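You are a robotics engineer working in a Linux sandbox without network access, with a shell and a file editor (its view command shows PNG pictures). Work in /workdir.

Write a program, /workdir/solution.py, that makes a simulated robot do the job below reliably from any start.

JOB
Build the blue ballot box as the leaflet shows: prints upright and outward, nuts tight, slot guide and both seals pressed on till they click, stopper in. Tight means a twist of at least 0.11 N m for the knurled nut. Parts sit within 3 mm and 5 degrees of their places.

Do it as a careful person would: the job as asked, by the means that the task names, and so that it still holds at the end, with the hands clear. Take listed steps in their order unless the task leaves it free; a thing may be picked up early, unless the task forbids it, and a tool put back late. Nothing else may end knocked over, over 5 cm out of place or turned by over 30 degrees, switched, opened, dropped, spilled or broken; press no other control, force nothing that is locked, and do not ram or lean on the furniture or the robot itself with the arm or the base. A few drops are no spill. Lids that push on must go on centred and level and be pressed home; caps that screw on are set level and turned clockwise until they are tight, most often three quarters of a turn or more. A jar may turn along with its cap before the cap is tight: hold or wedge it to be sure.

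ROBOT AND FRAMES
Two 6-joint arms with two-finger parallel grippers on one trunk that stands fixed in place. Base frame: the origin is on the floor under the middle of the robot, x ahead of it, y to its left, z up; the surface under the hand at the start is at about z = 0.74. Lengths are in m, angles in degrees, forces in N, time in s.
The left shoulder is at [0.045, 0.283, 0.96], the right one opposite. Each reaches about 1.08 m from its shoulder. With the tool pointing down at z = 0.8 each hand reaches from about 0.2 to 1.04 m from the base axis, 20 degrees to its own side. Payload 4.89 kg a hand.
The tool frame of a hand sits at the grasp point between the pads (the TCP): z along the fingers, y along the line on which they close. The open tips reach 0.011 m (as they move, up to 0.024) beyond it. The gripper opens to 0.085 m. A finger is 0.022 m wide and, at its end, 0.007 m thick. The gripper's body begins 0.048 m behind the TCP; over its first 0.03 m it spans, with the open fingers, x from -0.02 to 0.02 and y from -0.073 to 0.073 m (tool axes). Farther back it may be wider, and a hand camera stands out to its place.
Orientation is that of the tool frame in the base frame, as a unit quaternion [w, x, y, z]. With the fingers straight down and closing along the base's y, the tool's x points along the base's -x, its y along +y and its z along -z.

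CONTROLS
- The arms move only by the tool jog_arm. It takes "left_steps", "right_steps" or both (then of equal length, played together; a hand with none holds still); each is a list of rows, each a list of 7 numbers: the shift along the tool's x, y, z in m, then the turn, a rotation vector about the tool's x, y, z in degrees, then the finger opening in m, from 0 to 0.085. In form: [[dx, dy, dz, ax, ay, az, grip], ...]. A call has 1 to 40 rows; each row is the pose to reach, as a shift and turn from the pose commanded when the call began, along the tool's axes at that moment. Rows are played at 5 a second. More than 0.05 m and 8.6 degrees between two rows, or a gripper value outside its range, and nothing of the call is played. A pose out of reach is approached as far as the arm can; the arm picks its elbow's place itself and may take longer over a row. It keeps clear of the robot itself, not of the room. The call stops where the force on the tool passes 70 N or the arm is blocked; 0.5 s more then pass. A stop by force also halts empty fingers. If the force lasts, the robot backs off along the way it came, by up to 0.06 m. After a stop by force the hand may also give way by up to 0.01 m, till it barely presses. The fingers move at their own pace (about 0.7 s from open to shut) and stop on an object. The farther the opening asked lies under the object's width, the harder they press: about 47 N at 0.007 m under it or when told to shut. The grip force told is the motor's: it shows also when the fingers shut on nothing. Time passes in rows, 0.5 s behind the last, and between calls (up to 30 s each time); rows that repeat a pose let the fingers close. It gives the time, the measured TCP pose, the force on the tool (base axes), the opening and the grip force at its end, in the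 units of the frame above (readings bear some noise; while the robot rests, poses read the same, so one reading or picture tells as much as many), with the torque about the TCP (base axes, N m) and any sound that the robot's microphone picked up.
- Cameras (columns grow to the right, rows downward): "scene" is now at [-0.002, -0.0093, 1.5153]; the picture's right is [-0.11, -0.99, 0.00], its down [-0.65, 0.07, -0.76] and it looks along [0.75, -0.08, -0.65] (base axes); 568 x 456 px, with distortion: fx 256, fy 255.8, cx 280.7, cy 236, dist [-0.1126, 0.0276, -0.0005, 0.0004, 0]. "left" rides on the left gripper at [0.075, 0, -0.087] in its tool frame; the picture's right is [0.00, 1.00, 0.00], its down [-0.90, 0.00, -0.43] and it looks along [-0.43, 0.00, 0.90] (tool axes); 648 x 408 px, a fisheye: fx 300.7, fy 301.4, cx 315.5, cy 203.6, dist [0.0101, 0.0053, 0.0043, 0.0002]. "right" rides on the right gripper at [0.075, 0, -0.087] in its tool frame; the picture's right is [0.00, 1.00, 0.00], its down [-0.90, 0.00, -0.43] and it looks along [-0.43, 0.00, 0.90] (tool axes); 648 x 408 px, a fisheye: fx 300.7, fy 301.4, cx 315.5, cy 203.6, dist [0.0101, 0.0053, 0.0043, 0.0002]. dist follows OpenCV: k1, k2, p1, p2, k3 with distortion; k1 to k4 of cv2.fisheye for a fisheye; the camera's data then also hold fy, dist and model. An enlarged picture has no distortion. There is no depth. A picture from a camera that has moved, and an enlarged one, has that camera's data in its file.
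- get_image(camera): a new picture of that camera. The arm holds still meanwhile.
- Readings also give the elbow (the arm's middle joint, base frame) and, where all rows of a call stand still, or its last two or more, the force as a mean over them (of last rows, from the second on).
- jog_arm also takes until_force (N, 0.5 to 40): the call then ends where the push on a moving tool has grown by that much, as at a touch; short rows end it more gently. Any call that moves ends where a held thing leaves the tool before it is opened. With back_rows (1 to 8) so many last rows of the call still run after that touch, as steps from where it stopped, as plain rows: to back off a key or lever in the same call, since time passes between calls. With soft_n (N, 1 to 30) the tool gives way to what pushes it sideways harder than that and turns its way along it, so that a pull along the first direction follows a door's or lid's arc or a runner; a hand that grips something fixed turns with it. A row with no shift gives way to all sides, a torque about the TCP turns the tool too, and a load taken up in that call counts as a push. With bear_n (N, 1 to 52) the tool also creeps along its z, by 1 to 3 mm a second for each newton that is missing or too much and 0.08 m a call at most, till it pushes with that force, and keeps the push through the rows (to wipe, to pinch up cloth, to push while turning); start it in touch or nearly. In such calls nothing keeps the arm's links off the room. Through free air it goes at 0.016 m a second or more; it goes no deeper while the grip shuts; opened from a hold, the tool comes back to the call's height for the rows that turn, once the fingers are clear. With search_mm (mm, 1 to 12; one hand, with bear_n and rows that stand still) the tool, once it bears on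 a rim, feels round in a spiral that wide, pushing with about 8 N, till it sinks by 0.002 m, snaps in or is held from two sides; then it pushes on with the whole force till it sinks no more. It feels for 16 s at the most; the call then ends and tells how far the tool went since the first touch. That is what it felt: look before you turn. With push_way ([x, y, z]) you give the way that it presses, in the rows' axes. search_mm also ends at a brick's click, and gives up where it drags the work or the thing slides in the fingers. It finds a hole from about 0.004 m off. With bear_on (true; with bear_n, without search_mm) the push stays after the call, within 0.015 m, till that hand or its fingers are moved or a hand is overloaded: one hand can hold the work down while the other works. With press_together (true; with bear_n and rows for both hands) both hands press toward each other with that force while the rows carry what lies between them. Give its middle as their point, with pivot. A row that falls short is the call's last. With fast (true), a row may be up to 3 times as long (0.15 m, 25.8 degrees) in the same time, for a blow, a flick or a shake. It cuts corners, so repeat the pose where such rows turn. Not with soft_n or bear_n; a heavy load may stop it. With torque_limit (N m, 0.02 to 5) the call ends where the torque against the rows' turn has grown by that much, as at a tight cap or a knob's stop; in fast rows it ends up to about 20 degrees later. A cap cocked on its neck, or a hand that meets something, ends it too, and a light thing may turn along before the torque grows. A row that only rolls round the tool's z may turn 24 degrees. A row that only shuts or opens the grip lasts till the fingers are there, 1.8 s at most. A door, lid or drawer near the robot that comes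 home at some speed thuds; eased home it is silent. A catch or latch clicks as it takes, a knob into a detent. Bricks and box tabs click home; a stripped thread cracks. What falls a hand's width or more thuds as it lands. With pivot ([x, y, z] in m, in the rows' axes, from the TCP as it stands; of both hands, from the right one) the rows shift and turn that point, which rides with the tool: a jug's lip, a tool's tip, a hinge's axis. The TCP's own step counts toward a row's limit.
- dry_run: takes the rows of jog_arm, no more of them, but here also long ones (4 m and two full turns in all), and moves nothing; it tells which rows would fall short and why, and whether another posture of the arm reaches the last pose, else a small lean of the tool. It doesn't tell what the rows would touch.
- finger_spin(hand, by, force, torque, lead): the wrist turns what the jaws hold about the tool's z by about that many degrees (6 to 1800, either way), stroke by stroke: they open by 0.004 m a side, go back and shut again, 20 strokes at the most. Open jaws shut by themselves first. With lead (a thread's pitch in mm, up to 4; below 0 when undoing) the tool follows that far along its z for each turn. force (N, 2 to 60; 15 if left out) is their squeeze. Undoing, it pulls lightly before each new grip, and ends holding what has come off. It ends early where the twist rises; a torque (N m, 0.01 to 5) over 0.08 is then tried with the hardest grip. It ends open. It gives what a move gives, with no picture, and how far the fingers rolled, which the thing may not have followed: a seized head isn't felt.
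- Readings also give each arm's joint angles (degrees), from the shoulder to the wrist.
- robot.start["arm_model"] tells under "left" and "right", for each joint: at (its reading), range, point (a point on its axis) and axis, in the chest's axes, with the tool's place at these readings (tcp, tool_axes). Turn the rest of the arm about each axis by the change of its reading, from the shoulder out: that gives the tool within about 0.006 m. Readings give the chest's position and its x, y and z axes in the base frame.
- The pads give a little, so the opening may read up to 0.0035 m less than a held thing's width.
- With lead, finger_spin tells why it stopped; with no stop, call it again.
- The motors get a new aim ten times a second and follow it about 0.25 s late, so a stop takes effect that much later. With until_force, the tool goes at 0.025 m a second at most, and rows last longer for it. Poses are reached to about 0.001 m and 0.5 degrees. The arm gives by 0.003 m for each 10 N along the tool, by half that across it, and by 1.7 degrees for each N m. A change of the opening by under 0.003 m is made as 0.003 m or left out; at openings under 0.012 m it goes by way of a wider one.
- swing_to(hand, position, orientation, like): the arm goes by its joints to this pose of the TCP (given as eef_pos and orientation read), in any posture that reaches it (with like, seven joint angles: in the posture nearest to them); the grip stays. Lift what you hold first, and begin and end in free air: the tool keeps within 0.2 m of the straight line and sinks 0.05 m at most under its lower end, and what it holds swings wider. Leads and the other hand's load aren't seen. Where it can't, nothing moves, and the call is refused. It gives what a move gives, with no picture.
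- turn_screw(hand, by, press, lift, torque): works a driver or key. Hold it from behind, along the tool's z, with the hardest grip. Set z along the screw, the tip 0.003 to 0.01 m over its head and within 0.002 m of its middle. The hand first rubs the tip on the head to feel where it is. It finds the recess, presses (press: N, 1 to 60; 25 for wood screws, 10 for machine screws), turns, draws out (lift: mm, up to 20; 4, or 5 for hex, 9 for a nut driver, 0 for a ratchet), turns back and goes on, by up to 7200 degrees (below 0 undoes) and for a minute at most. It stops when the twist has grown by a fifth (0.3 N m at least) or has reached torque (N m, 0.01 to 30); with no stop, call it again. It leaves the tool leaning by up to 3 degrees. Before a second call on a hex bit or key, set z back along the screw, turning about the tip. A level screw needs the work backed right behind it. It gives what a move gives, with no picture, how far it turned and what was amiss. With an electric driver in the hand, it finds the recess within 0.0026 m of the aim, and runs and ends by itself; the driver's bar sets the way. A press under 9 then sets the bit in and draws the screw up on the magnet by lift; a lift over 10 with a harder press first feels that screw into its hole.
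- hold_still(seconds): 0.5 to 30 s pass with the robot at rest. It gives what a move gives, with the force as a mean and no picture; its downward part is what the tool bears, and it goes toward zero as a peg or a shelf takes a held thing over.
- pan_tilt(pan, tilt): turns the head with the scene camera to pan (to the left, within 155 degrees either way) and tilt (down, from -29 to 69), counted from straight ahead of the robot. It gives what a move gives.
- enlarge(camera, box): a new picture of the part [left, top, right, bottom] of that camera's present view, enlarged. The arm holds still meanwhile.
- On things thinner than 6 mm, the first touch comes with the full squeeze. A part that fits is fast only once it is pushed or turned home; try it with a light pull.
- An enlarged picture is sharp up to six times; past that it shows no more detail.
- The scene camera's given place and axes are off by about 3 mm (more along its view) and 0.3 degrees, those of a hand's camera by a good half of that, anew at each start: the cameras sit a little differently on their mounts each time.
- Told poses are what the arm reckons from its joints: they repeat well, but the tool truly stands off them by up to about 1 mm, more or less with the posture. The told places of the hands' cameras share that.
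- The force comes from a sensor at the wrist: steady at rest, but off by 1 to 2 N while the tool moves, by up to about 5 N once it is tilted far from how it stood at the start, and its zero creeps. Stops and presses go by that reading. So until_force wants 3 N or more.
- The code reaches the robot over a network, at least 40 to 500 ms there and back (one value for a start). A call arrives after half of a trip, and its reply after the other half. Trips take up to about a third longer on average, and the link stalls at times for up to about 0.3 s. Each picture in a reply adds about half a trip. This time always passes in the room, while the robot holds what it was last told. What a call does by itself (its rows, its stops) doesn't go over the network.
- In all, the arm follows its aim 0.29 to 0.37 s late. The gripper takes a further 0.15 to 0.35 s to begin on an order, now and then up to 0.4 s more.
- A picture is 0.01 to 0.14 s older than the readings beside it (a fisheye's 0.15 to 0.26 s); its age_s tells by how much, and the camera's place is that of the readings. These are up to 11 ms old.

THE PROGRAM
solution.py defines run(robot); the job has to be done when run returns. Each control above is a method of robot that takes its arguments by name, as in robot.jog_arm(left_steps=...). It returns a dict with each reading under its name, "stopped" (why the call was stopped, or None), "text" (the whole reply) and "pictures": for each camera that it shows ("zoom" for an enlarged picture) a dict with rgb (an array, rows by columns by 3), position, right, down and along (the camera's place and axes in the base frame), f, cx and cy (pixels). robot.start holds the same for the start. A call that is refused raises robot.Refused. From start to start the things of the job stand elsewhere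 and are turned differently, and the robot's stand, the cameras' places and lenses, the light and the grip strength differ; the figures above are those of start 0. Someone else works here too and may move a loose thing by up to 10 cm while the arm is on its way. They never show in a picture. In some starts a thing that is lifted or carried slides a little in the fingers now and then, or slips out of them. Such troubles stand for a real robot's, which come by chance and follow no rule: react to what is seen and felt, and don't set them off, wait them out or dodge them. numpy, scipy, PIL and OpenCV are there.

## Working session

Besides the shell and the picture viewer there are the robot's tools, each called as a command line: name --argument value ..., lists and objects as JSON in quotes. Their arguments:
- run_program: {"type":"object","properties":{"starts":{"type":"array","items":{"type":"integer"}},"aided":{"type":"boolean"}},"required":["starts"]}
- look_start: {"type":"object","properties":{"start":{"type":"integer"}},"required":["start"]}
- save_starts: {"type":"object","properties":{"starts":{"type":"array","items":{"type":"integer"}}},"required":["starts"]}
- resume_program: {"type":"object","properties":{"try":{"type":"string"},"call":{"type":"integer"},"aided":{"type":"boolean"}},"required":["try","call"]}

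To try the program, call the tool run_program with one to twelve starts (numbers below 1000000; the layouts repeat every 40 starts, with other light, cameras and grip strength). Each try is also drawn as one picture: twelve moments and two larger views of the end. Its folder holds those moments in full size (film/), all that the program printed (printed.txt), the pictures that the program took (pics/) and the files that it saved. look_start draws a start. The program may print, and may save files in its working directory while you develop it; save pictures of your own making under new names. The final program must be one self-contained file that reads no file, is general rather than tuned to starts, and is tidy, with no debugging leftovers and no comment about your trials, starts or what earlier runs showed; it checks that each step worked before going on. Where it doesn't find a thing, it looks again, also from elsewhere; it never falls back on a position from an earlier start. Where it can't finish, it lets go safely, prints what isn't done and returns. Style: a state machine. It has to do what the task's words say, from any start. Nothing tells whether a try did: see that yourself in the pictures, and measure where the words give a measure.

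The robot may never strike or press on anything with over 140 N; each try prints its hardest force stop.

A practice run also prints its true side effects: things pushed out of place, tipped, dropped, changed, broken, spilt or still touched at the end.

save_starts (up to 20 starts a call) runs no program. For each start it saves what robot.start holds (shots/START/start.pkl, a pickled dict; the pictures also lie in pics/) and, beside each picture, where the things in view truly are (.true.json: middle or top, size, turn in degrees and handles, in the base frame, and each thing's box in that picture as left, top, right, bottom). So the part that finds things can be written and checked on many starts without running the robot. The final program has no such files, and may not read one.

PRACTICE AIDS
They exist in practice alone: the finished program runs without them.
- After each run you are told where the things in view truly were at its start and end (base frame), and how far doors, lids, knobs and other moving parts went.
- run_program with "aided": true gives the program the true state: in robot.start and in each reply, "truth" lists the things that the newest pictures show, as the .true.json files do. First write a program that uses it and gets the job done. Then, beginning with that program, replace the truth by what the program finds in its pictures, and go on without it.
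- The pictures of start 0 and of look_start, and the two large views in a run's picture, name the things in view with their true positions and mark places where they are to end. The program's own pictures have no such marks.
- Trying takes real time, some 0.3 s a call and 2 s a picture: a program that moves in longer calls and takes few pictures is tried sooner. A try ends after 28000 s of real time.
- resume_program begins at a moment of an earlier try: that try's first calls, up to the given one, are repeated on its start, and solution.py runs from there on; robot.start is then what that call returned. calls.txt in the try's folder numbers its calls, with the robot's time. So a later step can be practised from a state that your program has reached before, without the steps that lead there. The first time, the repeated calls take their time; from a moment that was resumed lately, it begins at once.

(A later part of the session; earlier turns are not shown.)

```bash
cd /workdir && cat dev/p5_arm.py dev/p6_bench.py
```

```text
# ---------------------------------------------------------------- the arms

UPPER_ARM, FOREARM, WRIST_LINK, WRIST_SIDE, HAND_LONG = 0.425, 0.392, 0.1, 0.134, 0.242
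WIDE, BERTH = 0.085, 0.035
WRIST = Shape([block(38, 38, (-290, -190))])


class Trouble(Exception):
    """A step didn't work out; missed is the thing that wasn't where it should be, if any."""

    def __init__(self, text, missed=None):
        super().__init__(text)
        self.missed = missed


class Hopeless(Trouble):
    """A trouble that no further try would mend."""


def rod_box(a, b, radius):
    along = unit(b - a)
    flat = unit(np.cross(UP, along))
    return np.concatenate([(a + b) / 2, [norm(b - a) / 2 + radius, radius, radius], along, flat, np.cross(along, flat)])


class Arm:
    """One arm with its gripper and camera."""

    def __init__(self, robot, name):
        self.robot, self.name = robot, name
        start = robot.start
        self.side = 1 if name == "left" else -1
        self.shoulder = np.add(start["chest position"], start["arm_model"][name]["point"][0])
        self.lens = start["pictures"][name]
        self.load, self.hold = None, None
        self.heard = []
        self.read(start)
        self.aim = self.pose
        self.mount = inv(self.pose) @ camera_of(self.lens)
        self.mount_error, self.trust = np.eye(4), 0.0
        self.grip = WIDE

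    def read(self, reply):
        w, x, y, z = reply[self.name + "_orientation"]
        self.pose = at(*reply[self.name + "_eef_pos"])
        self.pose[:3, :3] = Rotation.from_quat([x, y, z, w]).as_matrix()
        self.gap = reply[self.name + "_finger_gap"]
        self.force = np.array(reply.get(self.name + "_mean force", reply[self.name + "_contact_force"]))
        self.heard += [line for line in reply.get("text", "").splitlines() if line.startswith("heard")]
        if self.load:
            self.load.pose = self.pose @ self.hold
        return reply

    def wrist(self, position, z):
        """The wrist's centre, the way of the link that leads to it, and the arm plane's normal."""
        centre = position - HAND_LONG * z
        x, y = (centre - self.shoulder)[:2]
        heading = np.arctan2(y, x) + self.side * np.arcsin(min(1.0, WRIST_SIDE / np.hypot(x, y)))
        normal = np.array([-np.sin(heading), np.cos(heading), 0.0])
        return centre, unit(np.cross(z, normal)), normal

    def twist(self, T):
        """The angle of the last joint at that pose."""
        link = self.wrist(T[:3, 3], T[:3, 2])[1]
        return np.degrees(np.arctan2(-link @ T[:3, 1], -link @ T[:3, 0]))

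    def tool(self, position, z, twist):
        link = self.wrist(position, z)[1]
        T = at(*position)
        T[:3, :3] = np.stack([-link, np.cross(link, z), z], 1)
        return T @ rz(-twist)

    def slack(self, T):
        """How much farther the arm could stretch at that pose."""
        centre, link, normal = self.wrist(T[:3, 3], T[:3, 2])
        return UPPER_ARM + FOREARM - norm(np.cross(centre - WRIST_LINK * link - self.shoulder, normal))

    def links(self, T):
        """Boxes round the upper arm, the forearm and the wrist at that pose."""
        centre, link, normal = self.wrist(T[:3, 3], T[:3, 2])
        knee = centre - WRIST_LINK * link
        inward = -self.side * WRIST_SIDE * normal
        end = knee - inward
        span = min(norm(end - self.shoulder), UPPER_ARM + FOREARM)
        way = unit(end - self.shoulder)
        along = (UPPER_ARM ** 2 - FOREARM ** 2 + span ** 2) / (2 * span)
        elbow = self.shoulder + along * way + np.sqrt(max(0.0, UPPER_ARM ** 2 - along ** 2)) * np.cross(way, normal)
        return np.array([rod_box(self.shoulder + inward, elbow + inward, 0.055), rod_box(elbow, end, 0.045),
                         rod_box(end, knee, 0.05), rod_box(knee, centre, 0.05)])

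    def body(self, T, gap):
        """Boxes round the arm's end, the hand and what it holds at that pose."""
        load = [self.load.shape.boxes(T @ self.hold)] if self.load else []
        return np.vstack([self.links(T), hand_shape(gap).boxes(T)] + load)

    def strain(self, poses, gap, obstacles):
        """How awkward these poses are for the hand; infinite where it can't take them."""
        slack = min(self.slack(T) for T in poses)
        twist = max(abs(self.twist(T)) for T in poses) if slack > 4 * MM else np.inf
        if twist > 172:
            return np.inf
        hand = [hand_shape(gap).boxes(T) for T in poses]
        fingers = np.vstack([boxes[:4] for boxes in hand])
        rest = np.vstack([boxes[4:] for boxes in hand] + [self.links(T) for T in poses])
        cost = twist / 400 + max(0, 1 - slack / 0.025)
        for boxes, least, ample in ((fingers, MM, 8 * MM), (rest, 5 * MM, 14 * MM)):
            room = clearance(boxes, obstacles)
            if min(room, (boxes[:, 2] - extents(boxes)[:, 2]).min() - TABLE) < least:
                return np.inf
            cost += 2 * max(0, 1 - room / ample)
        return cost

    def space(self, T, berth=BERTH):
        """Boxes that the other arm has to keep out of while this one is at that pose."""
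        wrist = np.vstack([self.links(T), WRIST.boxes(T)])
        wrist[:, 3:6] += berth
        return np.vstack([wrist, self.body(T, self.gap)])

    def within_reach(self, T):
        """The pose, drawn toward the shoulder as far as the reach asks."""
        while self.slack(T) < 3 * MM:
            T = at(*unit((self.shoulder - T[:3, 3]) * [1, 1, 0]) * 4 * MM) @ T
        return T

    def line(self, a, b, step=0.04):
        """Poses from a to b along a straight line, with the last joint turning within its range."""
        ta, tb = self.twist(a), self.twist(b)
        for count in itertools.count(int(max(apart(a, b) / step, angle_between(a, b) / 8)) + 1):
            poses = [self.tool(a[:3, 3] + s * (b - a)[:3, 3], unit(a[:3, 2] + s * (b - a)[:3, 2]), ta + s * (tb - ta))
                     for s in np.arange(1, count + 1) / count]
            if count > 80 or max(map(angle_between, [a] + poses, poses)) < 8:
                return poses

    def play(self, poses, **options):
        """Moves through these poses; gives the last reply."""
        for first in range(0, len(poses), 20):
            batch = poses[first:first + 20]
            steps = [inv(self.aim) @ T for T in batch]
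            rows = [[*map(float, T[:3, 3]), *map(float, rotvec_of(T)), float(self.grip)] for T in steps]
            reply = self.read(self.robot.jog_arm(**{self.name + "_steps": rows}, **options))
            if "hand out of reach" in reply["text"]:
                self.aim = self.pose
                raise Trouble(f"the {self.name} hand can't get there")
            self.aim = self.pose if reply["stopped"] else batch[-1]
            if reply["stopped"]:
                break
        return reply

    def route(self, goal, obstacles):
        """The stops of the lowest free way to the goal: straight, or up, over and down; None if there is none."""
        gap = self.gap if self.load else max(self.gap, self.grip)

        def room(T):
            return clearance(self.body(T, gap), obstacles)

        def free(a, b, margin):
            return all(room(self.within_reach(T)) > margin for T in self.line(a, b, 0.025))

        start = self.aim
        if free(start, goal, 12 * MM):
            return [goal]
        for height in np.arange(min(start[2, 3], goal[2, 3]), 1.2, 0.02):
            a, b = (self.within_reach(at(z=max(0.0, height - T[2, 3])) @ T) for T in (start, goal))
            if (min(room(a), room(b)) > 20 * MM and free(a, b, 20 * MM)
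                    and all(free(T, up, min(room(T), 8 * MM) - 4 * MM) for T, up in ((start, a), (goal, b)))):
                return [a, b, goal]
        return None

    def travel(self, stops):
        path, last = [], self.aim
        for stop in stops:
            if apart(last, stop) > MM or angle_between(last, stop) > 0.5:
                path += [self.within_reach(T) for T in self.line(last, stop)] + [stop]
            last = stop
        self.arrive(path + [last])

    def shift(self, goal, step=0.02):
        """A short straight move in free air."""
        self.arrive(self.line(self.aim, goal, step) + [goal] * 2)

    def arrive(self, path):
        stopped = self.play(path)["stopped"]
        if not stopped and apart(self.pose, self.aim) > 2.5 * MM:
            self.aim = self.pose
            stopped = self.play(self.line(self.aim, path[-1]) + path[-1:])["stopped"]
        self.check_load()
        if stopped or apart(self.pose, path[-1]) > 6 * MM:
            raise Trouble(f"the {self.name} hand was held up on its way")

    def fingers(self, grip):
        self.grip = grip
        self.play([self.aim] * 2)

    def grips(self, width):
        """Whether the fingers have stopped on something of about that width."""
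        return max(0.5 * width, width - 4 * MM) < self.gap < width + 3 * MM

    def clicked(self):
        """Whether a catch was heard to take, and not to let go since."""
        sounds = [word for line in self.heard for word in line.replace(",", " ").split() if word in ("snap", "click", "pop")]
        return bool(sounds) and sounds[-1] != "pop"

    def check_load(self):
        if self.load and not self.grips(self.load.width):
            lost, self.load = self.load, None
            lost.haunts = [haunt for haunt in lost.haunts if norm((haunt[0] - lost.pose)[:2, 3]) < 0.1]
            raise Trouble(f"the {lost.kind} has left the fingers", lost)

    def sink(self, depths, force):
        """Goes straight down by these depths till it meets that force; tells if it did."""
        met = self.play([at(z=-depth) @ self.aim for depth in depths], until_force=force)["stopped"]
        self.check_load()
        return bool(met)

    def roll(self, angle, sinking=0.0, **options):
        """Turns the hand about its own axis; tells if it was stopped."""
        steps = np.linspace(0, 1, int(abs(angle) / 23) + 2)
        return bool(self.play([self.aim @ at(z=sinking * s) @ rz(angle * s) for s in steps], **options)["stopped"])

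    def view(self, points, margin=12):
        """An enlarged picture of the region where these points lie."""
        local = apply(inv(self.pose @ self.mount), points)
        angle = np.arctan2(norm(local[:, :2]), local[:, 2])
        uv = unit(local[:, :2]) * angle[:, None] * self.lens["f"] + [self.lens["cx"], self.lens["cy"]]
        size = np.array(self.lens["rgb"].shape[1::-1])
        low, high = np.clip(uv.min(0) - margin, 0, size), np.clip(uv.max(0) + margin, 0, size)
        half = np.clip((high - low).max() / 2, 54, size.min() / 2)
        middle = np.clip((low + high) / 2, half, size - half)
        box = [int(v) for v in (*(middle - half), *(middle + half))]
        picture = self.robot.enlarge(camera=self.name, box=box)["pictures"]["zoom"]
        view = View(picture, self.pose @ self.mount_error @ inv(self.pose) @ camera_of(picture))
        view.screens = [(hand_shape(self.gap), self.pose)]
        return view

    def sighting(self, point, distance, yaw, tilt):
        """The pose from which the camera has that point just above its fingers."""
        T = pointing(yaw, tilt)
        return at(*(point - apply(T @ self.mount @ rx(9), [0, 0, distance]))) @ T

    def calibrate(self):
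        """Finds how the camera truly sits from where the open fingers show."""
        pads = Shape([], [apply(inv(self.mount), line) for line in pad_outlines(self.gap)])
        camera = self.pose @ self.mount
        view = self.view(apply(camera, pads.points))
        view.screens = []
        seen, share = locate([view], pads, camera, [2 * MM, 2 * MM, 3.5 * MM, 0.15, 0.15, 0.15], tries=8)
        if share > self.trust:
            self.mount_error, self.trust = self.mount @ inv(seen) @ self.pose @ self.mount_error, share


# ---------------------------------------------------------------- the things on the table

COUNTS = {"base": 1, "top": 1, "rack": 1, "post": 4, "guide": 1, "stopper": 1, "stand": 1, "seal": 2, "nut": 4}
SUPPORTS = ("base", "top", "holder", "rack")
WORK_DEPTH = 0.47
ASKEW = 7
NOTHING = np.zeros((0, 15))
BACKDROP = Shape([block((0, 300), (0, 1800), (50, 300))])
CLUTTER = Shape([block(250, (0, 500), (0, 68))])


class Thing:
    """A part or a stand; while it is carried, haunts lists the poses and carriers that it could fall back to."""

    def __init__(self, kind, pose, carrier=None):
        self.kind, self.shape, self.pose, self.carrier = kind, SHAPES[kind], pose, carrier
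        self.haunts, self.fitted = [], False
        self.width = 0.0

    def boxes(self):
        return self.shape.boxes(self.pose)

    def spread(self, scale=1.0):
        """How far a fit may take it from where it is thought to be."""
        if self.kind in PANELS and self.carrier:
            return RESTING * [0.5 * scale, 0.5 * scale, 1, 2, 1, 0.5 * scale]
        if lean_of(self.pose) > ASKEW or self.kind in PANELS:
            return spread_of(self.kind, self.pose, 2 * scale, 0.7, 2 * scale, 1.5)
        if self.kind == "stopper" and not self.fitted:
            return RESTING * [scale, scale, 3, 6, 12, scale]
        return RESTING * [scale, scale, 1, 1, 1, 0.01 if self.kind in ROUND else scale]


def joined(things):
    """These things as one shape, in the frame of the first."""
    parts = [thing.shape.moved(inv(things[0].pose) @ thing.pose) for thing in things]
    return Shape([solid for part in parts for solid in part.solids], [line for part in parts for line in part.lines])


class Bench:
    """What is known of the table and the things on it."""

    def __init__(self):
        self.things = []
        self.edge = MAP_CORNER[0]
        self.behind = self.beside = NOTHING

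    def all(self, kind):
        return [thing for thing in self.things if thing.kind == kind]

    def one(self, kind):
        return self.all(kind)[0]

    def loose(self, kind):
        return [thing for thing in self.all(kind) if not thing.fitted]

    def add(self, kind, pose, carrier=None):
        self.things.append(Thing(kind, pose, carrier))
        return self.things[-1]

    def with_riders(self, thing):
        """The thing and all that it carries."""
        return [thing] + [each for rider in self.things if rider.carrier is thing for each in self.with_riders(rider)]

    def move(self, thing, pose):
        """Sets a thing's pose; what it carries and what it is fitted to go along."""
        change = pose @ inv(thing.pose)
        while thing.fitted:
            thing = thing.carrier
        for each in self.with_riders(thing):
            each.pose = change @ each.pose

    def boxes(self, *without):
        return np.vstack([self.behind, self.beside] + [thing.boxes() for thing in self.things if thing not in without])

    def fence(self):
        """Marks off what stands behind the work, where the top plate may lie farthest back, and to the left of it."""
        back = self.edge + WORK_DEPTH
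        for top in self.loose("top"):
            x, y, _ = apply(top.pose, TOP.corners).max(0) + 0.04
            self.behind = np.vstack([BACKDROP.boxes(at(back, y, TABLE)), BACKDROP.boxes(at(max(back, x), -0.9, TABLE))])
        for rack in self.all("rack"):
            self.beside = CLUTTER.boxes(at(self.edge + 0.25, rack.pose[1, 3] + 0.17, TABLE))

    def screens(self, *without):
        return [(thing.shape, thing.pose) for thing in self.things if thing not in without]

    def ground(self, spots):
        """The points over these spots on which a falling thing would land, leaving out those off the table."""
        spots = spots[(spots[:, 0] > self.edge - 0.01) & (spots[:, 0] < self.edge + WORK_DEPTH + 0.08)]
        points = np.column_stack([spots, np.full(len(spots), TABLE)])
        for thing in self.things:
            if thing.kind in SUPPORTS:
                slab = thing.boxes()[0]
                over = (np.abs((points - slab[:3]) @ slab[6:12].reshape(2, 3).T) < slab[3:5]).all(1)
                points[over, 2] = np.maximum(points[over, 2], slab[2] + slab[5])
        return points

    def find_fallen(self, kind, views, hints=(), mirages=()):
        """The pose of a thing that isn't known yet and the evidence for it; mirages are poses that have proved wrong."""
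        slabs, bodies, tint = [], [(SHAPES[kind], pose) for pose in mirages], TINT_OF.get(kind)
        for thing in self.things:
            solids = thing.shape.solids
            if thing.kind in SUPPORTS and not tint:
                slabs.append((Shape(solids[:1], thing.shape.lines), thing.pose))
            if not tint or TINT_OF.get(thing.kind) == tint:
                bodies.append((Shape(solids[thing.kind in SUPPORTS:]), thing.pose))
        masks = [view.unexplained(slabs, bodies, 0.0 if tint else self.edge) for view in views]
        if tint:
            masks = [mask & (cv2.blur(np.float32(tinted(view, tint)[0]), (9, 9)) > 0.1) for view, mask in zip(views, masks)]
        return fallen(kind, [view.only(mask) for view, mask in zip(views, masks)], self.ground, hints)

    def root(self, thing):
        return self.root(thing.carrier) if thing.carrier else thing

    def find_moved(self, root, view):
        """Looks for a carrier with all that it carries within 12 cm of its place; tells if it is elsewhere."""
        family = self.with_riders(root)
        shape, spread, screens = joined(family), RESTING * [5, 5, 1, 1, 1, 8], self.screens(*family)
        shifts = [(x, y) for x in range(-120, 121, 40) for y in range(-120, 121, 40) if np.hypot(x, y) < 130]
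        pose, share = max((locate([view], shape, site(x, y) @ root.pose, spread, screens, 1) for x, y in shifts),
                          key=lambda fit: fit[1])
        moved = share > 0.45 and (apart(pose, root.pose) > 4 * MM or angle_between(pose, root.pose) > 3)
        if moved:
            self.move(root, pose)
        return moved

    def missing(self):
        return [kind for kind, count in COUNTS.items() if len(self.all(kind)) < count]

    def survey(self, views):
        """Finds in these views what isn't known yet."""
        for kind in self.missing():
            for pose, share in find(kind, views, self.screens(), self.edge):
                taken = kind != "stand" and any(apart(pose, thing.pose) < 0.018 for thing in self.things)
                if share > (0.42 if kind in ("nut", "rack") else 0.52) and not taken and kind in self.missing():
                    self.add(kind, levelled(pose, TABLE) if kind in ("base", "top", "rack") else pose)
        for stopper in self.loose("stopper"):
            seated = any(apart(stand.pose, stopper.pose) < 0.012 for stand in self.all("stand"))
            if lean_of(stopper.pose) < 2:
                stopper.pose = levelled(stopper.pose, TABLE + 7 * MM * seated)
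        if self.all("rack") and not self.all("window"):
            for slot, kind in zip(RACK_SLOTS, RACK_PANELS):
                pose = self.one("rack").pose @ slot
                self.add(kind, pose @ rz(180 * (pose[1, 0] > 0)), self.one("rack"))
        if len(self.loose("post")) == 4 and not self.all("holder"):
            feet = np.array([post.pose[:3, 3] for post in self.all("post")])
            way = np.linalg.svd(feet - feet.mean(0))[2][0]
            guess = at(*feet.mean(0)[:2], TABLE) @ rz(np.degrees(np.arctan2(way[1], way[0])))
            holder = self.add("holder", best_fit(views, HOLDER, [(guess, RESTING * [2, 2, 1, 1, 1, 1])], self.screens())[0])
            for post in self.all("post"):
                post.carrier = holder
        self.fence()


# ---------------------------------------------------------------- grips and seats

Grip = collections.namedtuple("Grip", "pose width cost")
STAND_OFF = 0.07
SPARE = 14 * MM
HANDOVER_INSET = 55
EITHER_WAY = (0, 10, -10, 20, -20, 30, -30, 40)


def pinches(width, low, high, sites, tilts=(0, 10, 20, 30, 40), cost=0.0):
    """Grips across y at these sites of a part, with the pads covering the heights low to high (mm); the first tilt is best."""
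    grips = []
    for tilt in tilts:
        slope, aside = np.radians(abs(tilt)), 0.15 * tilt
        inset = ((high - low) / 2 - (10 - abs(aside)) * np.sin(slope)) / np.cos(slope)
        tool = site(z=(high + low) / 2) @ pointing(0, tilt) @ site(-aside, 0, inset) @ at(z=-finger_tip(width * MM))
        grips += [Grip(T @ tool, width * MM, cost + abs(tilt - tilts[0]) / 30) for T in sites]
    return grips


def all_round(step, T=np.eye(4)):
    return [T @ rz(turn) for turn in range(0, 360, step)]


RIM_SITES = [T for turn, y in ((0, 78.7), (90, 103.7), (180, 78.7), (270, 103.7)) for x in (-30, 0, 30)
             for T in all_round(180, rz(turn) @ site(x, y))]
GRIPS = {
    "base": pinches(3.9, FLOOR + 1.25, RIM, RIM_SITES, (0, -5, 5, -10, 10)),
    "rack": pinches(20, 12, 29, [T for x in (-40, 40) for T in all_round(180, site(x, -58, 0, 90))], (0, 15, 30)),
    "post": pinches(22, 84, 110, all_round(90)),
    "window": pinches(3, 88, 109, [site(14 - 58)], (40, 50)),
    "printed": pinches(3, 88, 109, [site(14 - 83)], (40, 50, 30, 20)),
    "top": [grip for roll in (0, 12, -12, 24, -24)
            for grip in pinches(9, -15, 15, all_round(180, site(0, 14, 35) @ rx(roll)), (0, 10, 20, 30), abs(roll) / 20)],
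    "nut": pinches(19.5, 3.5, 14, all_round(15), EITHER_WAY),
    "seal": pinches(16, 3.5, 15, all_round(15), EITHER_WAY),
    "guide": pinches(28, 9, 19, all_round(180), EITHER_WAY),
    "stopper": pinches(11.6, 14.5, 28, all_round(180), EITHER_WAY),
}
LIFTS = {"base": 0, "rack": 0, "post": 0.045, "window": 0.035, "printed": 0.035, "top": 0.03, "nut": 0.025,
         "seal": 0.025, "guide": 0.025, "stopper": 0.03}


CROSSWISE = {"post": [(axis, 22, (0, 0, z)) for axis in (0, 1) for z in (20, 55, 90)],
             "nut": [(1, 19.5, (0, 0, 9)), (2, 14, (0, 0, 7))], "seal": [(1, 16, (0, 0, 8)), (2, 17.1, (0, 0, 8.5))],
             "guide": [(axis, width, (x, 0, z)) for axis, width, z in ((1, 28, 13), (2, 19, 9.5)) for x in (-35, 0, 35)],
             "stopper": [(0, 33.6, (0, 0, 21)), (0, 33.6, (0, 0, 24.5)), (1, 11.6, (0, 0, 21))]}
HALFWAY = {"post": [ry(90), ry(-90), rx(90), rx(-90)], "stopper": [rx(102), rx(-102)]}


def turning_grips(thing, attitude, spin):
    """Grips that stay level and off the ground both as the thing lies and in that attitude; spin turns a round one."""
    ups = np.array([(thing.pose @ rz(spin))[2, :3], attitude[2, :3]])
    grounds = (thing.shape.points @ ups.T).min(0) + [1.4 * MM, 1.4 * MM if lean_of(attitude) < 1 else -2.6 * MM]
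    if thing.kind == "stopper":
        ups, grounds = np.vstack([ups, UP]), np.append(grounds, 14.2 * MM)
    grips = []
    for (axis, width, spot), way in itertools.product(CROSSWISE[thing.kind], (1, -1)):
        across = way * np.eye(3)[axis]
        if np.abs(ups @ across).max() > 0.45:
            continue
        flat, frame = unit(np.cross(ups[0], across)), site(*spot)
        frame[:3, :3] = np.stack([flat, across, np.cross(flat, across)], 1)
        for lean, aside in itertools.product(range(-60, 61, 15), (0, -3, 3, -6, 6)):
            T = frame @ ry(lean) @ site(aside)
            steep = -ups @ T[:3, 2]
            tips = apply(T, rectangle(11, width / 2 + 13.5, 0))
            inset = min(7 * MM, ((tips @ ups.T - grounds) / np.maximum(steep, 0.01)).min())
            if steep.min() > 0.3 and inset > -2.5 * MM:
                cost = 1.5 - inset / (5 * MM) + abs(aside) / 10 + 3 * ((1 - steep) ** 2).sum()
                grips.append(Grip(rz(spin) @ T @ at(z=inset - finger_tip(width * MM)), width * MM, cost))
    return grips


def taking_over(kind):
    """The right hand's grip on a panel, near enough to one end for its camera to see that edge."""
    return pinches(3, 88, 109, [site(SHAPES[kind].high[0] / MM - HANDOVER_INSET, turn=180)], (0,))[0]


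def approach(T):
    """The poses that a hand passes when it comes to T along its fingers."""
    return [T @ at(z=-d) for d in (0, 0.02, 0.045, STAND_OFF)]


def lifting(kind, T):
    """The poses that a hand passes when it grips such a part at T and lifts it."""
    return approach(T) + [at(z=LIFTS[kind]) @ T]


class Seat:
    """Where a part belongs on its host, and how far above that it enters and first comes to rest (mm)."""

    def __init__(self, kind, host, pose, symmetry, entry, rest=0.0, corner=None):
        self.kind, self.host, self.pose, self.symmetry, self.corner = kind, host, pose, symmetry, corner
        self.entry, self.rest = entry * MM, rest * MM
        self.hover = self.entry + (12 if corner is None else 22) * MM
        self.push = 16 if kind == "stopper" else 4
        self.part = None
        self.done = False

    def poses(self, bench):
        return all_round(self.symmetry, bench.one(self.host).pose @ self.pose)

    def way(self, pose):
        """The part's poses from over the seat down into it."""
        return [at(z=self.hover) @ pose, at(z=self.rest) @ pose]

    def holds(self, bench, thing):
        """Whether the thing is taken to rest in this seat."""
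        return any(norm((thing.pose - T)[:2, 3]) < 3 * MM and -1.5 * MM < (thing.pose - T)[2, 3] < self.rest + 1.8 * MM
                   and (lean_of(thing.pose) if self.kind in ROUND else angle_between(thing.pose, T)) < ASKEW
                   for T in self.poses(bench))


def box_seats():
    deck = FLOOR + POST_HIGH
    over = deck + PLATE
    rods = [(k, *CORNERS[k], ROD_TIPS[k]) for k in (0, 2, 1, 3)]
    seats = [Seat("post", "base", site(x, y, FLOOR), 90, tip - FLOOR) for k, x, y, tip in rods]
    seats += [Seat("window", "base", rz(turn) @ site(0, -90, FLOOR), 180, POST_HIGH) for turn in (90, 270)]
    seats += [Seat("printed", "base", rz(turn) @ site(0, -65, FLOOR), 360, POST_HIGH) for turn in (0, 180)]
    seats += [Seat("top", "base", site(z=deck), 180, max(ROD_TIPS) - deck)]
    seats += [Seat("nut", "base", site(x, y, over), 45, tip - over, 5, k) for k, x, y, tip in rods]
    seats += [Seat("seal", "base", site(x, y, tip - 9.2), 45, 9.2, 1.1, k) for k, x, y, tip in rods[:2]]
    seats += [Seat("guide", "top", site(0, SLOT_Y, PLATE - 7), 180, 7, 1.2)]
    return seats + [Seat("stopper", "guide", site(z=9), 180, 10, 2)]
```

```bash
cd /workdir && cat dev/p7_plan.py dev/p9_job.py
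```

```text
# ---------------------------------------------------------------- planning

def way_strain(arm, way, tool, width, obstacles):
    """How awkward it is to carry a part along that way and let go at its end; tool is the hand's pose on it."""
    poses = [pose @ tool for pose in way]
    return arm.strain(poses[:-1] + approach(poses[-1]), width + 8 * MM, obstacles) if way else 0.0


def best_grip(arm, thing, grips, ways, here, there):
    """The easiest grip that takes the thing from among the boxes here along one of the ways among those there."""
    best, choice, easiest_way = np.inf, None, 0.0
    for grip in sorted(grips, key=lambda grip: grip.cost):
        if grip.cost + easiest_way >= best:
            break
        T = thing.pose @ grip.pose
        taking = grip.cost + arm.strain(lifting(thing.kind, T), grip.width + SPARE, here)
        if taking + easiest_way < best:
            costs = [way_strain(arm, way, grip.pose, grip.width, there) for way in ways]
            if taking + min(costs) < best:
                best, choice, easiest_way = taking + min(costs), (grip, ways[np.argmin(costs)]), 0.8 * min(costs)
    return choice


def can_take(arm, thing, obstacles, grips=None):
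    return any(arm.strain(lifting(thing.kind, thing.pose @ grip.pose), grip.width + SPARE, obstacles) < np.inf
               for grip in grips or GRIPS[thing.kind])


def sliding(start, goal, step=0.01):
    """Poses along the table from start to goal."""
    shift, turn = (goal - start)[:3, 3], wrap(yaw_of(goal) - yaw_of(start))
    count = int(max(norm(shift) / step, abs(turn) * 0.002 / step)) + 1
    return [at(*shift * s) @ start @ rz(turn * s) for s in np.arange(1, count + 1) / count]


def swept(shape, start, goal):
    return np.vstack([shape.boxes(T) for T in sliding(start, goal, 0.015)])


def slides(pose, distance, turn, step):
    """Poses round this one within that distance and turn, each with its cost, the nearest first."""
    line = step * np.arange(-int(distance / step), int(distance / step) + 1)
    moves = [(np.hypot(x, y) + 0.002 * abs(a), x, y, a) for x in line for y in line for a in range(-turn, turn + 1, 5)
             if np.hypot(x, y) <= distance]
    return ((cost, at(x, y) @ pose @ rz(a)) for cost, x, y, a in sorted(moves))


def can_slide(bench, thing, goal, fixtures):
    """Whether the thing stays on the table and keeps off the fixtures on its way to the goal."""
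    margin = min(8 * MM, clearance(thing.boxes(), fixtures) - MM)
    return (apply(goal, thing.shape.corners)[:, 0].min() > bench.edge + 0.01
            and clearance(swept(thing.shape, thing.pose, goal), fixtures) > margin)


def sliding_grip(bench, arm, thing, goal, cleared=()):
    """The grip by which to slide a thing to the goal, on its leading side if the hand can; None if there is none."""
    heading = unit(apply(inv(thing.pose), goal[:3, 3])[:2])
    grips = [grip._replace(cost=grip.cost + 1 - unit(grip.pose[:2, 3]) @ heading) for grip in GRIPS[thing.kind]]
    here, there = bench.boxes(*cleared), bench.boxes(*cleared, *bench.with_riders(thing))
    choice = best_grip(arm, thing, grips, [sliding(thing.pose, goal, 0.015)], here, there)
    return choice and choice[0]


def can_build(arm, seats, pose, margin):
    """Whether the arm, pointing down, can work at every rod and side of a base that stands there."""
    if any(arm.slack(pose @ site(x, y, 200) @ DOWN) < margin for x, y in CORNERS):
        return False
    for seat in seats:
        if seat.kind in PANELS:
            tools = [seat.way(T)[0] @ taking_over(seat.kind).pose for T in all_round(seat.symmetry, pose @ seat.pose)]
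            if not any(arm.slack(T) > margin and abs(arm.twist(T)) < 172 - 600 * margin for T in tools):
                return False
    return True


def small_parts(bench):
    return [thing for kind in ("nut", "seal", "guide", "stopper") for thing in bench.loose(kind)]


def base_place(bench, arm, seats):
    """Where to build: where the base stands, or else the place in reach that is easiest to slide it to."""
    base = bench.one("base")
    hemmed_in = [thing for thing in small_parts(bench) if not can_take(arm, thing, bench.boxes(thing))]
    lasting = bench.boxes(base, bench.one("top"), *bench.all("post"), *small_parts(bench))

    def leaves_room(pose):
        return all(can_take(arm, thing, np.vstack([lasting, FINISHED.boxes(pose)])) for thing in hemmed_in
                   if clearance(BASE.boxes(pose), thing.boxes()) < 0.05)

    if can_build(arm, seats, base.pose, 8 * MM) and leaves_room(base.pose):
        return base.pose
    small = [thing for thing in small_parts(bench) if thing not in hemmed_in]
    fixtures = bench.boxes(base, *small)
    best, choice = np.inf, None
    for cost, pose in slides(base.pose, 0.24, 45, 0.012):
        if cost >= best:
            break
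        if can_build(arm, seats, pose, 14 * MM) and can_slide(bench, base, pose, fixtures) and leaves_room(pose):
            path = swept(BASE, base.pose, pose)
            cost += 0.03 * sum(clearance(path, thing.boxes()) < 8 * MM for thing in small)
            if cost < best and sliding_grip(bench, arm, base, pose, small):
                best, choice = cost, pose
    if choice is None:
        raise Trouble("there is no room for the base within reach")
    return choice


def rack_place(bench, arm):
    """Where the rack has to stand for its panels to be in reach, with as small a move as will do."""
    rack = bench.one("rack")
    family = bench.with_riders(rack)
    fixtures = bench.boxes(*family, *small_parts(bench))

    def in_reach(pose, panel, margin):
        ways = (lifting(panel.kind, pose @ inv(rack.pose) @ panel.pose @ grip.pose) for grip in GRIPS[panel.kind])
        return any(min(map(arm.slack, way)) > margin and arm.strain(way, SPARE, fixtures) < np.inf for way in ways)

    if all(in_reach(rack.pose, panel, 7 * MM) for panel in family[1:]):
        return rack.pose
    for margin in (16 * MM, 9 * MM):
        for _, pose in slides(rack.pose, 0.035, 20, 0.007):
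            if all(in_reach(pose, panel, margin) for panel in family[:0:-1]) and can_slide(bench, rack, pose, fixtures):
                return pose
    raise Trouble("the panels are out of reach")


def in_the_way(bench, arm, goal):
    """A small part that lies where the base has to go, or that the finished box would shut in."""
    base = bench.one("base")
    path, box = swept(BASE, base.pose, goal), FINISHED.boxes(goal)
    for thing in small_parts(bench):
        blocks = goal is not base.pose and clearance(path, thing.boxes()) < 8 * MM
        shut_in = not can_take(arm, thing, np.vstack([bench.boxes(thing, base), box]))
        if (blocks or shut_in) and can_take(arm, thing, bench.boxes(thing)):
            return thing
    return None


def free_spots(bench, arm, thing, avoid, count=10):
    """Free spots on the table from which the arm can take the thing whichever way it is turned, the nearest first."""
    half = max(thing.shape.high - thing.shape.low) / 2
    footprint = Shape([block(0.8 * half / MM, 0.8 * half / MM, (0, 20))])
    others = np.vstack([bench.boxes(thing), avoid])

    def is_free(T):
        return (arm.slack(at(z=0.1) @ T @ DOWN) > 0.03 and clearance(footprint.boxes(T), others) > 0.025
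                and all(can_take(arm, Thing(thing.kind, T @ rz(turn)), others) for turn in (0, 45, 90, 135)))

    grid = [at(bench.edge + x, y, TABLE) for x in np.arange(0.05 + half / 2, 0.4, 0.04) for y in np.arange(-0.72, 0.3, 0.04)]
    return list(itertools.islice(filter(is_free, sorted(grid, key=lambda T: apart(T, thing.pose))), count))


def placings(thing, spots, attitude):
    """The ways to set the thing down on these spots in that attitude."""
    poses = [T @ resting(thing.shape, attitude) for spot in spots for T in all_round(45, spot @ rz(yaw_of(thing.pose)))]
    return [[at(z=0.025) @ T, at(z=4 * MM * (lean_of(T) > 1)) @ T] for T in poses]


def righting(arm, thing, spots, obstacles):
    """The grip and the way by which the thing gets upright onto a free spot, or to where it can be set upright from."""
    spins = range(0, 180, 15) if thing.kind in ROUND and abs(thing.pose[2, 2]) > 0.8 else [0]
    grips = GRIPS[thing.kind] + [grip for spin in spins for grip in turning_grips(thing, ry(0), spin)]
    choice = best_grip(arm, thing, grips, placings(thing, spots, ry(0)), obstacles, obstacles)
    for attitude in HALFWAY.get(thing.kind, [ry(90), ry(-90)]):
        if not choice and lean_of(thing.pose) > 20:
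            onward = sorted(turning_grips(Thing(thing.kind, attitude), ry(0), 0), key=lambda grip: grip.cost)[:8]
            ways = [way for way in placings(thing, spots, attitude) if can_take(arm, Thing(thing.kind, way[-1]), obstacles, onward)]
            for spin in spins if ways else ():
                spun = [[T @ rz(-spin) for T in way] for way in ways]
                choice = choice or best_grip(arm, thing, turning_grips(thing, attitude, spin), spun, obstacles, obstacles)
    return choice


# ---------------------------------------------------------------- the job

State = enum.Enum("State", "SURVEY MAKE_ROOM POSTS PANELS RACK TOP NUTS SEALS GUIDE STOPPER CHECK RECOVER GIVE_UP END")
FITTING = {State.POSTS: (["post"], State.PANELS), State.PANELS: (PANELS, State.TOP), State.TOP: (["top"], State.NUTS),
           State.NUTS: (["nut"], State.SEALS), State.SEALS: (["seal"], State.GUIDE),
           State.GUIDE: (["guide"], State.STOPPER), State.STOPPER: (["stopper"], State.CHECK)}
PATIENCE, MOST_STEPS = 8, 150


class Job:
    """The state machine: each state does one piece of work and gives the next state."""

    def __init__(self, robot):
        self.robot = robot
        self.builder = Builder(robot)
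        self.bench = self.builder.bench
        self.seats = box_seats()
        self.state = self.interrupted = State.SURVEY
        self.trouble, self.setbacks = None, 0

    def run(self):
        for count in itertools.count():
            if self.state is State.END:
                break
            self.state = self.step() if count < MOST_STEPS else self.give_up()

    def step(self):
        handlers = {State.SURVEY: self.survey, State.MAKE_ROOM: self.make_room, State.RACK: self.draw_rack,
                    State.CHECK: self.check, State.RECOVER: self.recover, State.GIVE_UP: self.give_up}
        try:
            return handlers.get(self.state, self.fit_next)()
        except (Trouble, self.robot.Refused) as trouble:
            print(f"{self.state.name}: {trouble}")
            if self.state is not State.RECOVER:
                self.interrupted = self.state
            self.trouble, self.setbacks = trouble, self.setbacks + 1
            return State.GIVE_UP if self.setbacks >= PATIENCE or isinstance(trouble, Hopeless) else State.RECOVER

    def survey(self):
        views = self.builder.scan(SPOTS)
        self.bench.edge = table_edge(views)
        self.bench.survey(views)
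        for kind in ("base", "top", "rack"):
            self.builder.search(kind)
        return State.MAKE_ROOM

    def make_room(self):
        """Clears small parts away and slides the base to where the right hand reaches all of it."""
        arm, base = self.builder.right, self.bench.one("base")
        goal = base_place(self.bench, arm, self.seats)
        avoid = np.vstack([swept(BASE, base.pose, goal), FINISHED.boxes(goal)])
        if arm.load:
            self.builder.put_away(arm, avoid)
        elif thing := in_the_way(self.bench, arm, goal):
            self.builder.put_aside(thing, avoid)
        elif goal is not base.pose:
            self.builder.slide(arm, base, goal)
        else:
            self.setbacks = 0
            return State.POSTS
        return State.MAKE_ROOM

    def draw_rack(self):
        """Draws the rack a little nearer, by an empty slot, where its other panels are out of reach."""
        rack = self.bench.one("rack")
        goal = rack_place(self.bench, self.builder.left)
        if goal is not rack.pose:
            self.builder.slide(self.builder.left, rack, goal)
        return State.PANELS

    def fit_next(self):
        kinds, following = FITTING[self.state]
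        seat = next((seat for seat in self.seats if seat.kind in kinds and not seat.done), None)
        if not seat:
            return following
        if not seat.part:
            self.builder.right.heard.clear()
            self.builder.fit(seat)
        if seat.kind == "nut":
            self.builder.screw_down(seat)
        elif seat.kind in ("seal", "guide", "stopper"):
            self.builder.press_home(seat)
        seat.done, self.setbacks = True, 0
        return State.RACK if self.state is State.PANELS else self.state

    def check(self):
        """Takes a last look at the finished box, and takes the hands away."""
        arm = self.builder.right
        self.builder.look_over(self.bench.one("top"))
        for seat in self.seats:
            if seat.kind in ("seal", "stopper"):
                self.builder.confirm(arm, seat.part)
        self.builder.park(arm)
        self.builder.park(self.builder.left)
        print("The ballot box is built.")
        return State.END

    def recover(self):
        """Draws the hands back, and finds again what was missed."""
        missed = getattr(self.trouble, "missed", None)
        right, left = self.builder.right, self.builder.left
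        for arm in sorted((left, right), key=lambda arm: bool(arm.load)):
            self.builder.draw_back(arm)
            if arm is left and not left.load:
                self.builder.park(left)
        if right.load and right.load.kind not in PANELS and (right.load is missed or right.load.kind == "top"):
            self.builder.put_away(right, FINISHED.boxes(self.bench.one("base").pose), blind=right.load is missed)
        if missed in self.bench.things and missed not in (right.load, left.load):
            self.builder.find_again(missed)
        for seat in self.seats:
            if seat.part and seat.part not in self.bench.things:
                seat.part, seat.done = None, False
        return State.POSTS if self.interrupted is State.CHECK else self.interrupted

    def give_up(self):
        """Sets down what the hands hold, takes them away and tells what is left to do."""
        for arm in (self.builder.right, self.builder.left):
            for action in (self.builder.draw_back, self.builder.put_away, self.builder.park):
                try:
                    action(arm)
                except (Trouble, self.robot.Refused) as trouble:
                    print(trouble)
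        left = collections.Counter(seat.kind for seat in self.seats if not seat.done)
        print("Not done:", ", ".join(f"{count} x {kind}" for kind, count in left.items()) or "the last check")
        return State.END


def run(robot):
    Job(robot).run()
```

```bash
cd /workdir && sed -n 1,260p dev/p8_skills.py
```

```text
# ---------------------------------------------------------------- looking

SPOTS = [(0.72, 0.22), (0.93, 0.22), (0.93, 0.04), (0.72, 0.04),
         (0.72, -0.62), (0.93, -0.62), (0.93, -0.38), (0.72, -0.38), (0.72, -0.15), (0.93, -0.15)]
HELD = np.array([1.2 * MM, 0.4 * MM, 1.2 * MM, 0.4, 1.3, 0.4])
IN_PLANE = np.array([1, 0, 1, 0, 1, 0])
PADS = at(z=0.014)
SUSPICIOUS, CONVINCING = 0.3, 0.6


def fit_near(view, shape, pose, spreads, screens):
    """The shape's pose within these spreads, or None; the farther off a pose is, the better it has to fit."""
    best, best_share = refine([view], shape, pose, spreads[0], screens, 4.0)
    for spread, enough, lead in zip(spreads, (0.95, 0.85, 0.6), (0.02, 0.08, 0.08)):
        if best_share < enough:
            seen, share = locate([view], shape, pose, spread, screens)
            if share > best_share + lead:
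                best, best_share = seen, share
    return best if best_share > 0.48 else None


class Crew:
    """Both arms at the bench: moving about and looking at things."""

    def __init__(self, robot):
        self.robot = robot
        self.right, self.left = Arm(robot, "right"), Arm(robot, "left")
        self.bench = Bench()

    def other(self, arm):
        return self.left if arm is self.right else self.right

    def obstacles(self, arm, *without, berth=BERTH):
        other = self.other(arm)
        return np.vstack([self.bench.boxes(arm.load, other.load, *without), other.space(other.pose, berth)])

    def go(self, arm, goal):
        stops = arm.route(goal, self.obstacles(arm)) or arm.route(goal, self.obstacles(arm, berth=0.0))
        if not stops:
            raise Trouble(f"the {arm.name} hand has no free way")
        arm.travel(stops)

    def park(self, arm):
        goal = at(0.45, 0.5 * arm.side, 1.05) @ DOWN
        if apart(arm.pose, goal) > 0.01:
            self.go(arm, goal)

    def view(self, arm, points):
        view, other = arm.view(points), self.other(arm)
        view.screens.append((hand_shape(other.gap), other.pose))
        return view

    def scan(self, spots, yaw=0.0):
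        """A view of the table round each of these spots."""
        views = []
        for x, y in spots:
            arm, point = self.left if y > 0 else self.right, np.array([x, y, TABLE])
            self.park(self.other(arm))
            self.go(arm, arm.within_reach(arm.sighting(point, 0.42, yaw * arm.side, 60 * (x - 0.8))))
            if arm.trust < 0.85 and arm.gap > WIDE - 3 * MM:
                arm.calibrate()
            views.append(self.view(arm, point + np.array([(0.15 * i, 0.17 * j, 0) for i, j in SIGNS])))
        return views

    def search(self, kind):
        """Looks all over for the base, the plate or the rack, the second time from the side."""
        for yaw in (0, -35):
            if not self.bench.all(kind):
                self.bench.survey(self.scan([(x + 0.001 * yaw, y + 0.002 * yaw) for x, y in SPOTS], yaw))
        if not self.bench.all(kind):
            raise Hopeless(f"no {kind} is to be seen")

    def close_looks(self, corners):
        """Views of the space within these corners from near by, from above and from two sides."""
        middle, screens = corners.mean(0), self.bench.screens()
        arm = self.left if middle[1] > 0 else self.right
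        near = 0.17 + 0.7 * np.ptp(corners, axis=0).max()
        self.park(self.other(arm))
        arm.grip, obstacles, options, views = WIDE, self.obstacles(arm), [], []
        for extra, yaw, tilt in itertools.product((0, 0.08), range(-120, 121, 30), (-12, 10, 30)):
            T = arm.sighting(middle, near + extra, yaw, tilt)
            eye = (T @ arm.mount)[:3, 3]
            cost = 0.3 * arm.strain([T], WIDE, obstacles) + 3 * extra
            if cost < 0.6:
                options.append((T, unit(eye - middle), cost + hidden(middle + 0.4 * (corners - middle), eye, screens).mean() * 2))
        while options and len(views) < 3:
            def worth(option):
                novelty = min((norm(option[1] - unit(view.eye - middle)) for view in views), default=option[1][2] ** 2)
                return novelty - option[2]
            self.go(arm, max(options, key=worth)[0])
            views.append(self.view(arm, corners))
        return views

    def inspect(self, kind, pose, hints=()):
        """Finds out from near by how such a thing lies that seems to be about there; gives it, or None."""
        shape = SHAPES[kind]
        views = self.close_looks(apply(pose, shape.corners + np.sign(shape.corners - shape.middle) * 8 * MM))
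        pose, weight = self.bench.find_fallen(kind, views, [pose, *hints]) if views else (None, 0.0)
        return self.bench.add(kind, pose) if weight > CONVINCING else None

    def hunt(self, kind, near, hints=()):
        """Finds a part however it lies: round that place first, then all over the table."""
        near = np.maximum(near, [self.bench.edge + 0.08, -1])
        spots = sorted(SPOTS, key=lambda spot: norm(spot - near))
        looks = [(near, yaw) for yaw in (0, -60, 35)] + [(spot, yaw) for yaw in (0, -50) for spot in spots]
        mirages = []
        for spot, yaw in looks:
            self.left.grip = self.right.grip = WIDE
            views = self.scan([spot], yaw)
            for _ in range(2):
                pose, weight = self.bench.find_fallen(kind, views, hints, mirages)
                if weight < SUSPICIOUS:
                    break
                if thing := self.inspect(kind, pose, [T for T in hints if apart(T, pose) < 0.05]):
                    return thing
                mirages.append(pose)
        raise Hopeless(f"no {kind} is to be seen")

    def find_again(self, thing):
        """Finds a thing that wasn't at its place: moved along with its carrier, fallen back, or elsewhere."""
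        root = self.bench.root(thing)
        if len(self.bench.with_riders(root)) > 1:
            if self.bench.find_moved(root, self.scan([root.pose[:2, 3]])[0]) or self.bench.with_riders(thing)[1:]:
                return
        self.bench.things.remove(thing)
        if thing.kind in ("base", "rack"):
            return self.search(thing.kind)
        haunts = thing.haunts or [(thing.pose, thing.carrier)]
        found = self.hunt(thing.kind, thing.pose[:2, 3], [pose for pose, _ in haunts])
        for pose, carrier in haunts:
            if apart(pose, found.pose) < 5 * MM and lean_of(found.pose) < ASKEW and not thing.fitted:
                found.carrier = carrier
        self.bench.fence()

    def measure(self, arm, thing):
        """The thing's pose in a new picture; None if it isn't about where it was."""
        view = self.view(arm, apply(thing.pose, thing.shape.corners))
        return fit_near(view, thing.shape, thing.pose, [thing.spread(), thing.spread(4)], self.bench.screens(thing))

    def update(self, arm, thing):
        """Measures a thing anew, and makes sure that the plan for it still holds."""
        before, pose = thing.pose, self.measure(arm, thing)
        if pose is None:
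            raise Trouble(f"the {thing.kind} isn't where it was", thing)
        flat = thing.kind in SUPPORTS and lean_of(before) < 1.5
        self.bench.move(thing, levelled(pose, before[2, 3]) if flat else pose)
        if apart(before, pose) > 8 * MM:
            raise Trouble(f"the {thing.kind} has been moved")

    def look_over(self, thing):
        """Measures the base or the plate on it from above, with the right hand empty."""
        arm = self.right
        self.go(arm, arm.within_reach(arm.sighting(thing.pose[:3, 3] * [1, 1, 0] + UP * (TABLE + 0.12), 0.26, 10, 0)))
        self.update(arm, thing)

    def measure_load(self, arm, view, free=1.0):
        """Finds how the load lies in the fingers; free weights the ways in which it may have shifted."""
        thing, pads = arm.load, arm.pose @ PADS
        slip = IN_PLANE + [0, 0, 0, 2 * (thing.kind == "top"), 0, 0]
        spreads = [HELD * np.maximum(free * (1 + scale * slip), 0.01) for scale in (0, 2, 6)]
        seen = fit_near(view, thing.shape.moved(inv(PADS) @ arm.hold), pads, spreads, self.bench.screens(thing))
        if seen is None:
            raise Trouble(f"the {thing.kind} can't be made out in the fingers", thing)
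        arm.hold = inv(arm.pose) @ seen @ inv(PADS) @ arm.hold
        thing.pose = arm.pose @ arm.hold

    def own_look(self, arm):
        """Measures the load with its hand's camera, which sees a panel only edge on."""
        view = self.view(arm, apply(arm.load.pose, arm.load.shape.corners))
        self.measure_load(arm, view, 1 - IN_PLANE if arm.load.kind in PANELS else 1.0)

    def side_look(self, drop):
        """Measures the right hand's panel against the base with the left camera, from clear of its way down."""
        left, right, base = self.left, self.right, self.bench.one("base")
        panel = right.load
        obstacles = np.vstack([self.obstacles(left), right.space(at(z=-drop) @ right.pose)])
        poses = [left.sighting(panel.pose[:3, 3], distance, yaw, 45) for distance in (0.33, 0.4) for yaw in range(-110, 1, 10)]
        costs = [left.strain([T], left.gap, obstacles) - 30 * clearance(left.links(T), obstacles)
                 - 3 * abs(T[:3, 2] @ panel.pose[:3, 1]) for T in poses]
        if np.isinf(min(costs)):
            raise Trouble("the left hand can't get a look at the panel")
        self.go(left, poses[np.argmin(costs)])
        view = self.view(left, np.vstack([apply(thing.pose, thing.shape.corners) for thing in (panel, base)]))
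        frame = [base] + self.bench.all("post")
        seen = fit_near(view, joined(frame), base.pose, [RESTING * [0.5, 0.5, 1.7, 0.7, 0.7, 0.15]], self.bench.screens(*frame))
        if seen is not None:
            view.camera = base.pose @ inv(seen) @ view.camera
        self.measure_load(right, view, IN_PLANE)

    def rod_shift(self, arm, seat):
        """How far the seat's rod stands from where the plate puts it."""
        base = self.bench.one("base")
        shaft = Shape([rod(seat.corner, FLOOR + POST_HIGH + PLATE)])
        view = self.view(arm, apply(base.pose, shaft.corners))
        seen = fit_near(view, shaft, base.pose, [[0.7 * MM, 0.7 * MM, 0.2 * MM, 0.01, 0.01, 0.01]], self.bench.screens(base))
        return np.eye(4) if seen is None else at(*(seen - base.pose)[:2, 3])

    def confirm(self, arm, thing):
        """Sees that a part sits in its place, looking a second time from farther off if need be."""
        for yaw in (None, 20, -30):
            if yaw:
                self.go(arm, arm.within_reach(arm.sighting(apply(thing.pose, thing.shape.middle), 0.26, yaw, 15)))
            pose = self.measure(arm, thing)
            if pose is not None and apart(pose, thing.pose) < 3 * MM and lean_of(pose) < 4:
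                return pose
        raise Trouble(f"the {thing.kind} doesn't sit in its place", thing)


def print_faces(view, panel):
    """Whether the print, with its red tick in the upper half, is on the side that the view shows."""
    x, z = np.meshgrid(np.arange(-30, 31) * MM, np.arange(5, 105) * MM)
    red = sample(np.float32(tinted(view, "red")[0]), view.project(apply(panel.pose, np.dstack([x, 0 * x, z])))) > 0.5
    if red.sum() > 40 and z[red].mean() < PANEL_HIGH / 2 * MM:
        raise Trouble("a printed panel stands on its head")
    return red.sum() > 40


# ---------------------------------------------------------------- handling

PROBES = [(0, 0), (1.2, 0), (-1.2, 0), (0, 1.3), (0, -1.3), (1.2, 1.3), (-1.2, -1.3), (1.2, -1.3), (-1.2, 1.3)]
HANDOVER = site(660, 50, 920, -90)
NUT_PITCH, STROKE, TIGHT = 0.8 * MM, 320, 0.16


class Builder(Crew):
    """The hands' skills; each raises Trouble where it finds that it didn't work."""

    def take(self, arm, thing, grip):
        arm.grip = grip.width + SPARE
        self.go(arm, thing.pose @ grip.pose @ at(z=-STAND_OFF))
        self.update(arm, thing)
        self.close_on(arm, thing, grip)

    def close_on(self, arm, thing, grip):
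        T = thing.pose @ grip.pose
        near = T @ at(z=-0.025)
        arm.play(arm.line(arm.aim, near, 0.015) + arm.line(near, T, 0.005) + [T], until_force=6)
        if apart(arm.pose, T) > 4 * MM:
            raise Trouble(f"the fingers met something on the way to the {thing.kind}", thing)
        arm.fingers(0.0)
        if not arm.grips(grip.width):
            raise Trouble(f"the fingers missed the {thing.kind}", thing)
        thing.width = grip.width
        arm.hold = inv(arm.pose) @ thing.pose
        arm.hold[1, 3] = inv(grip.pose)[1, 3]

    def lift(self, arm, thing, grip):
        self.take(arm, thing, grip)
        arm.load, thing.carrier, thing.haunts = thing, None, [(thing.pose, thing.carrier)]
        arm.shift(at(z=LIFTS[thing.kind]) @ arm.aim, 0.01)

    def pick(self, arm, things, ways):
        """Lifts the first of the things that the hand can carry along one of the ways; tells if there was one."""
        for thing in things:
            obstacles = self.obstacles(arm, thing)
            if choice := best_grip(arm, thing, GRIPS[thing.kind], ways, obstacles, obstacles):
                self.lift(arm, thing, choice[0])
                return True
```

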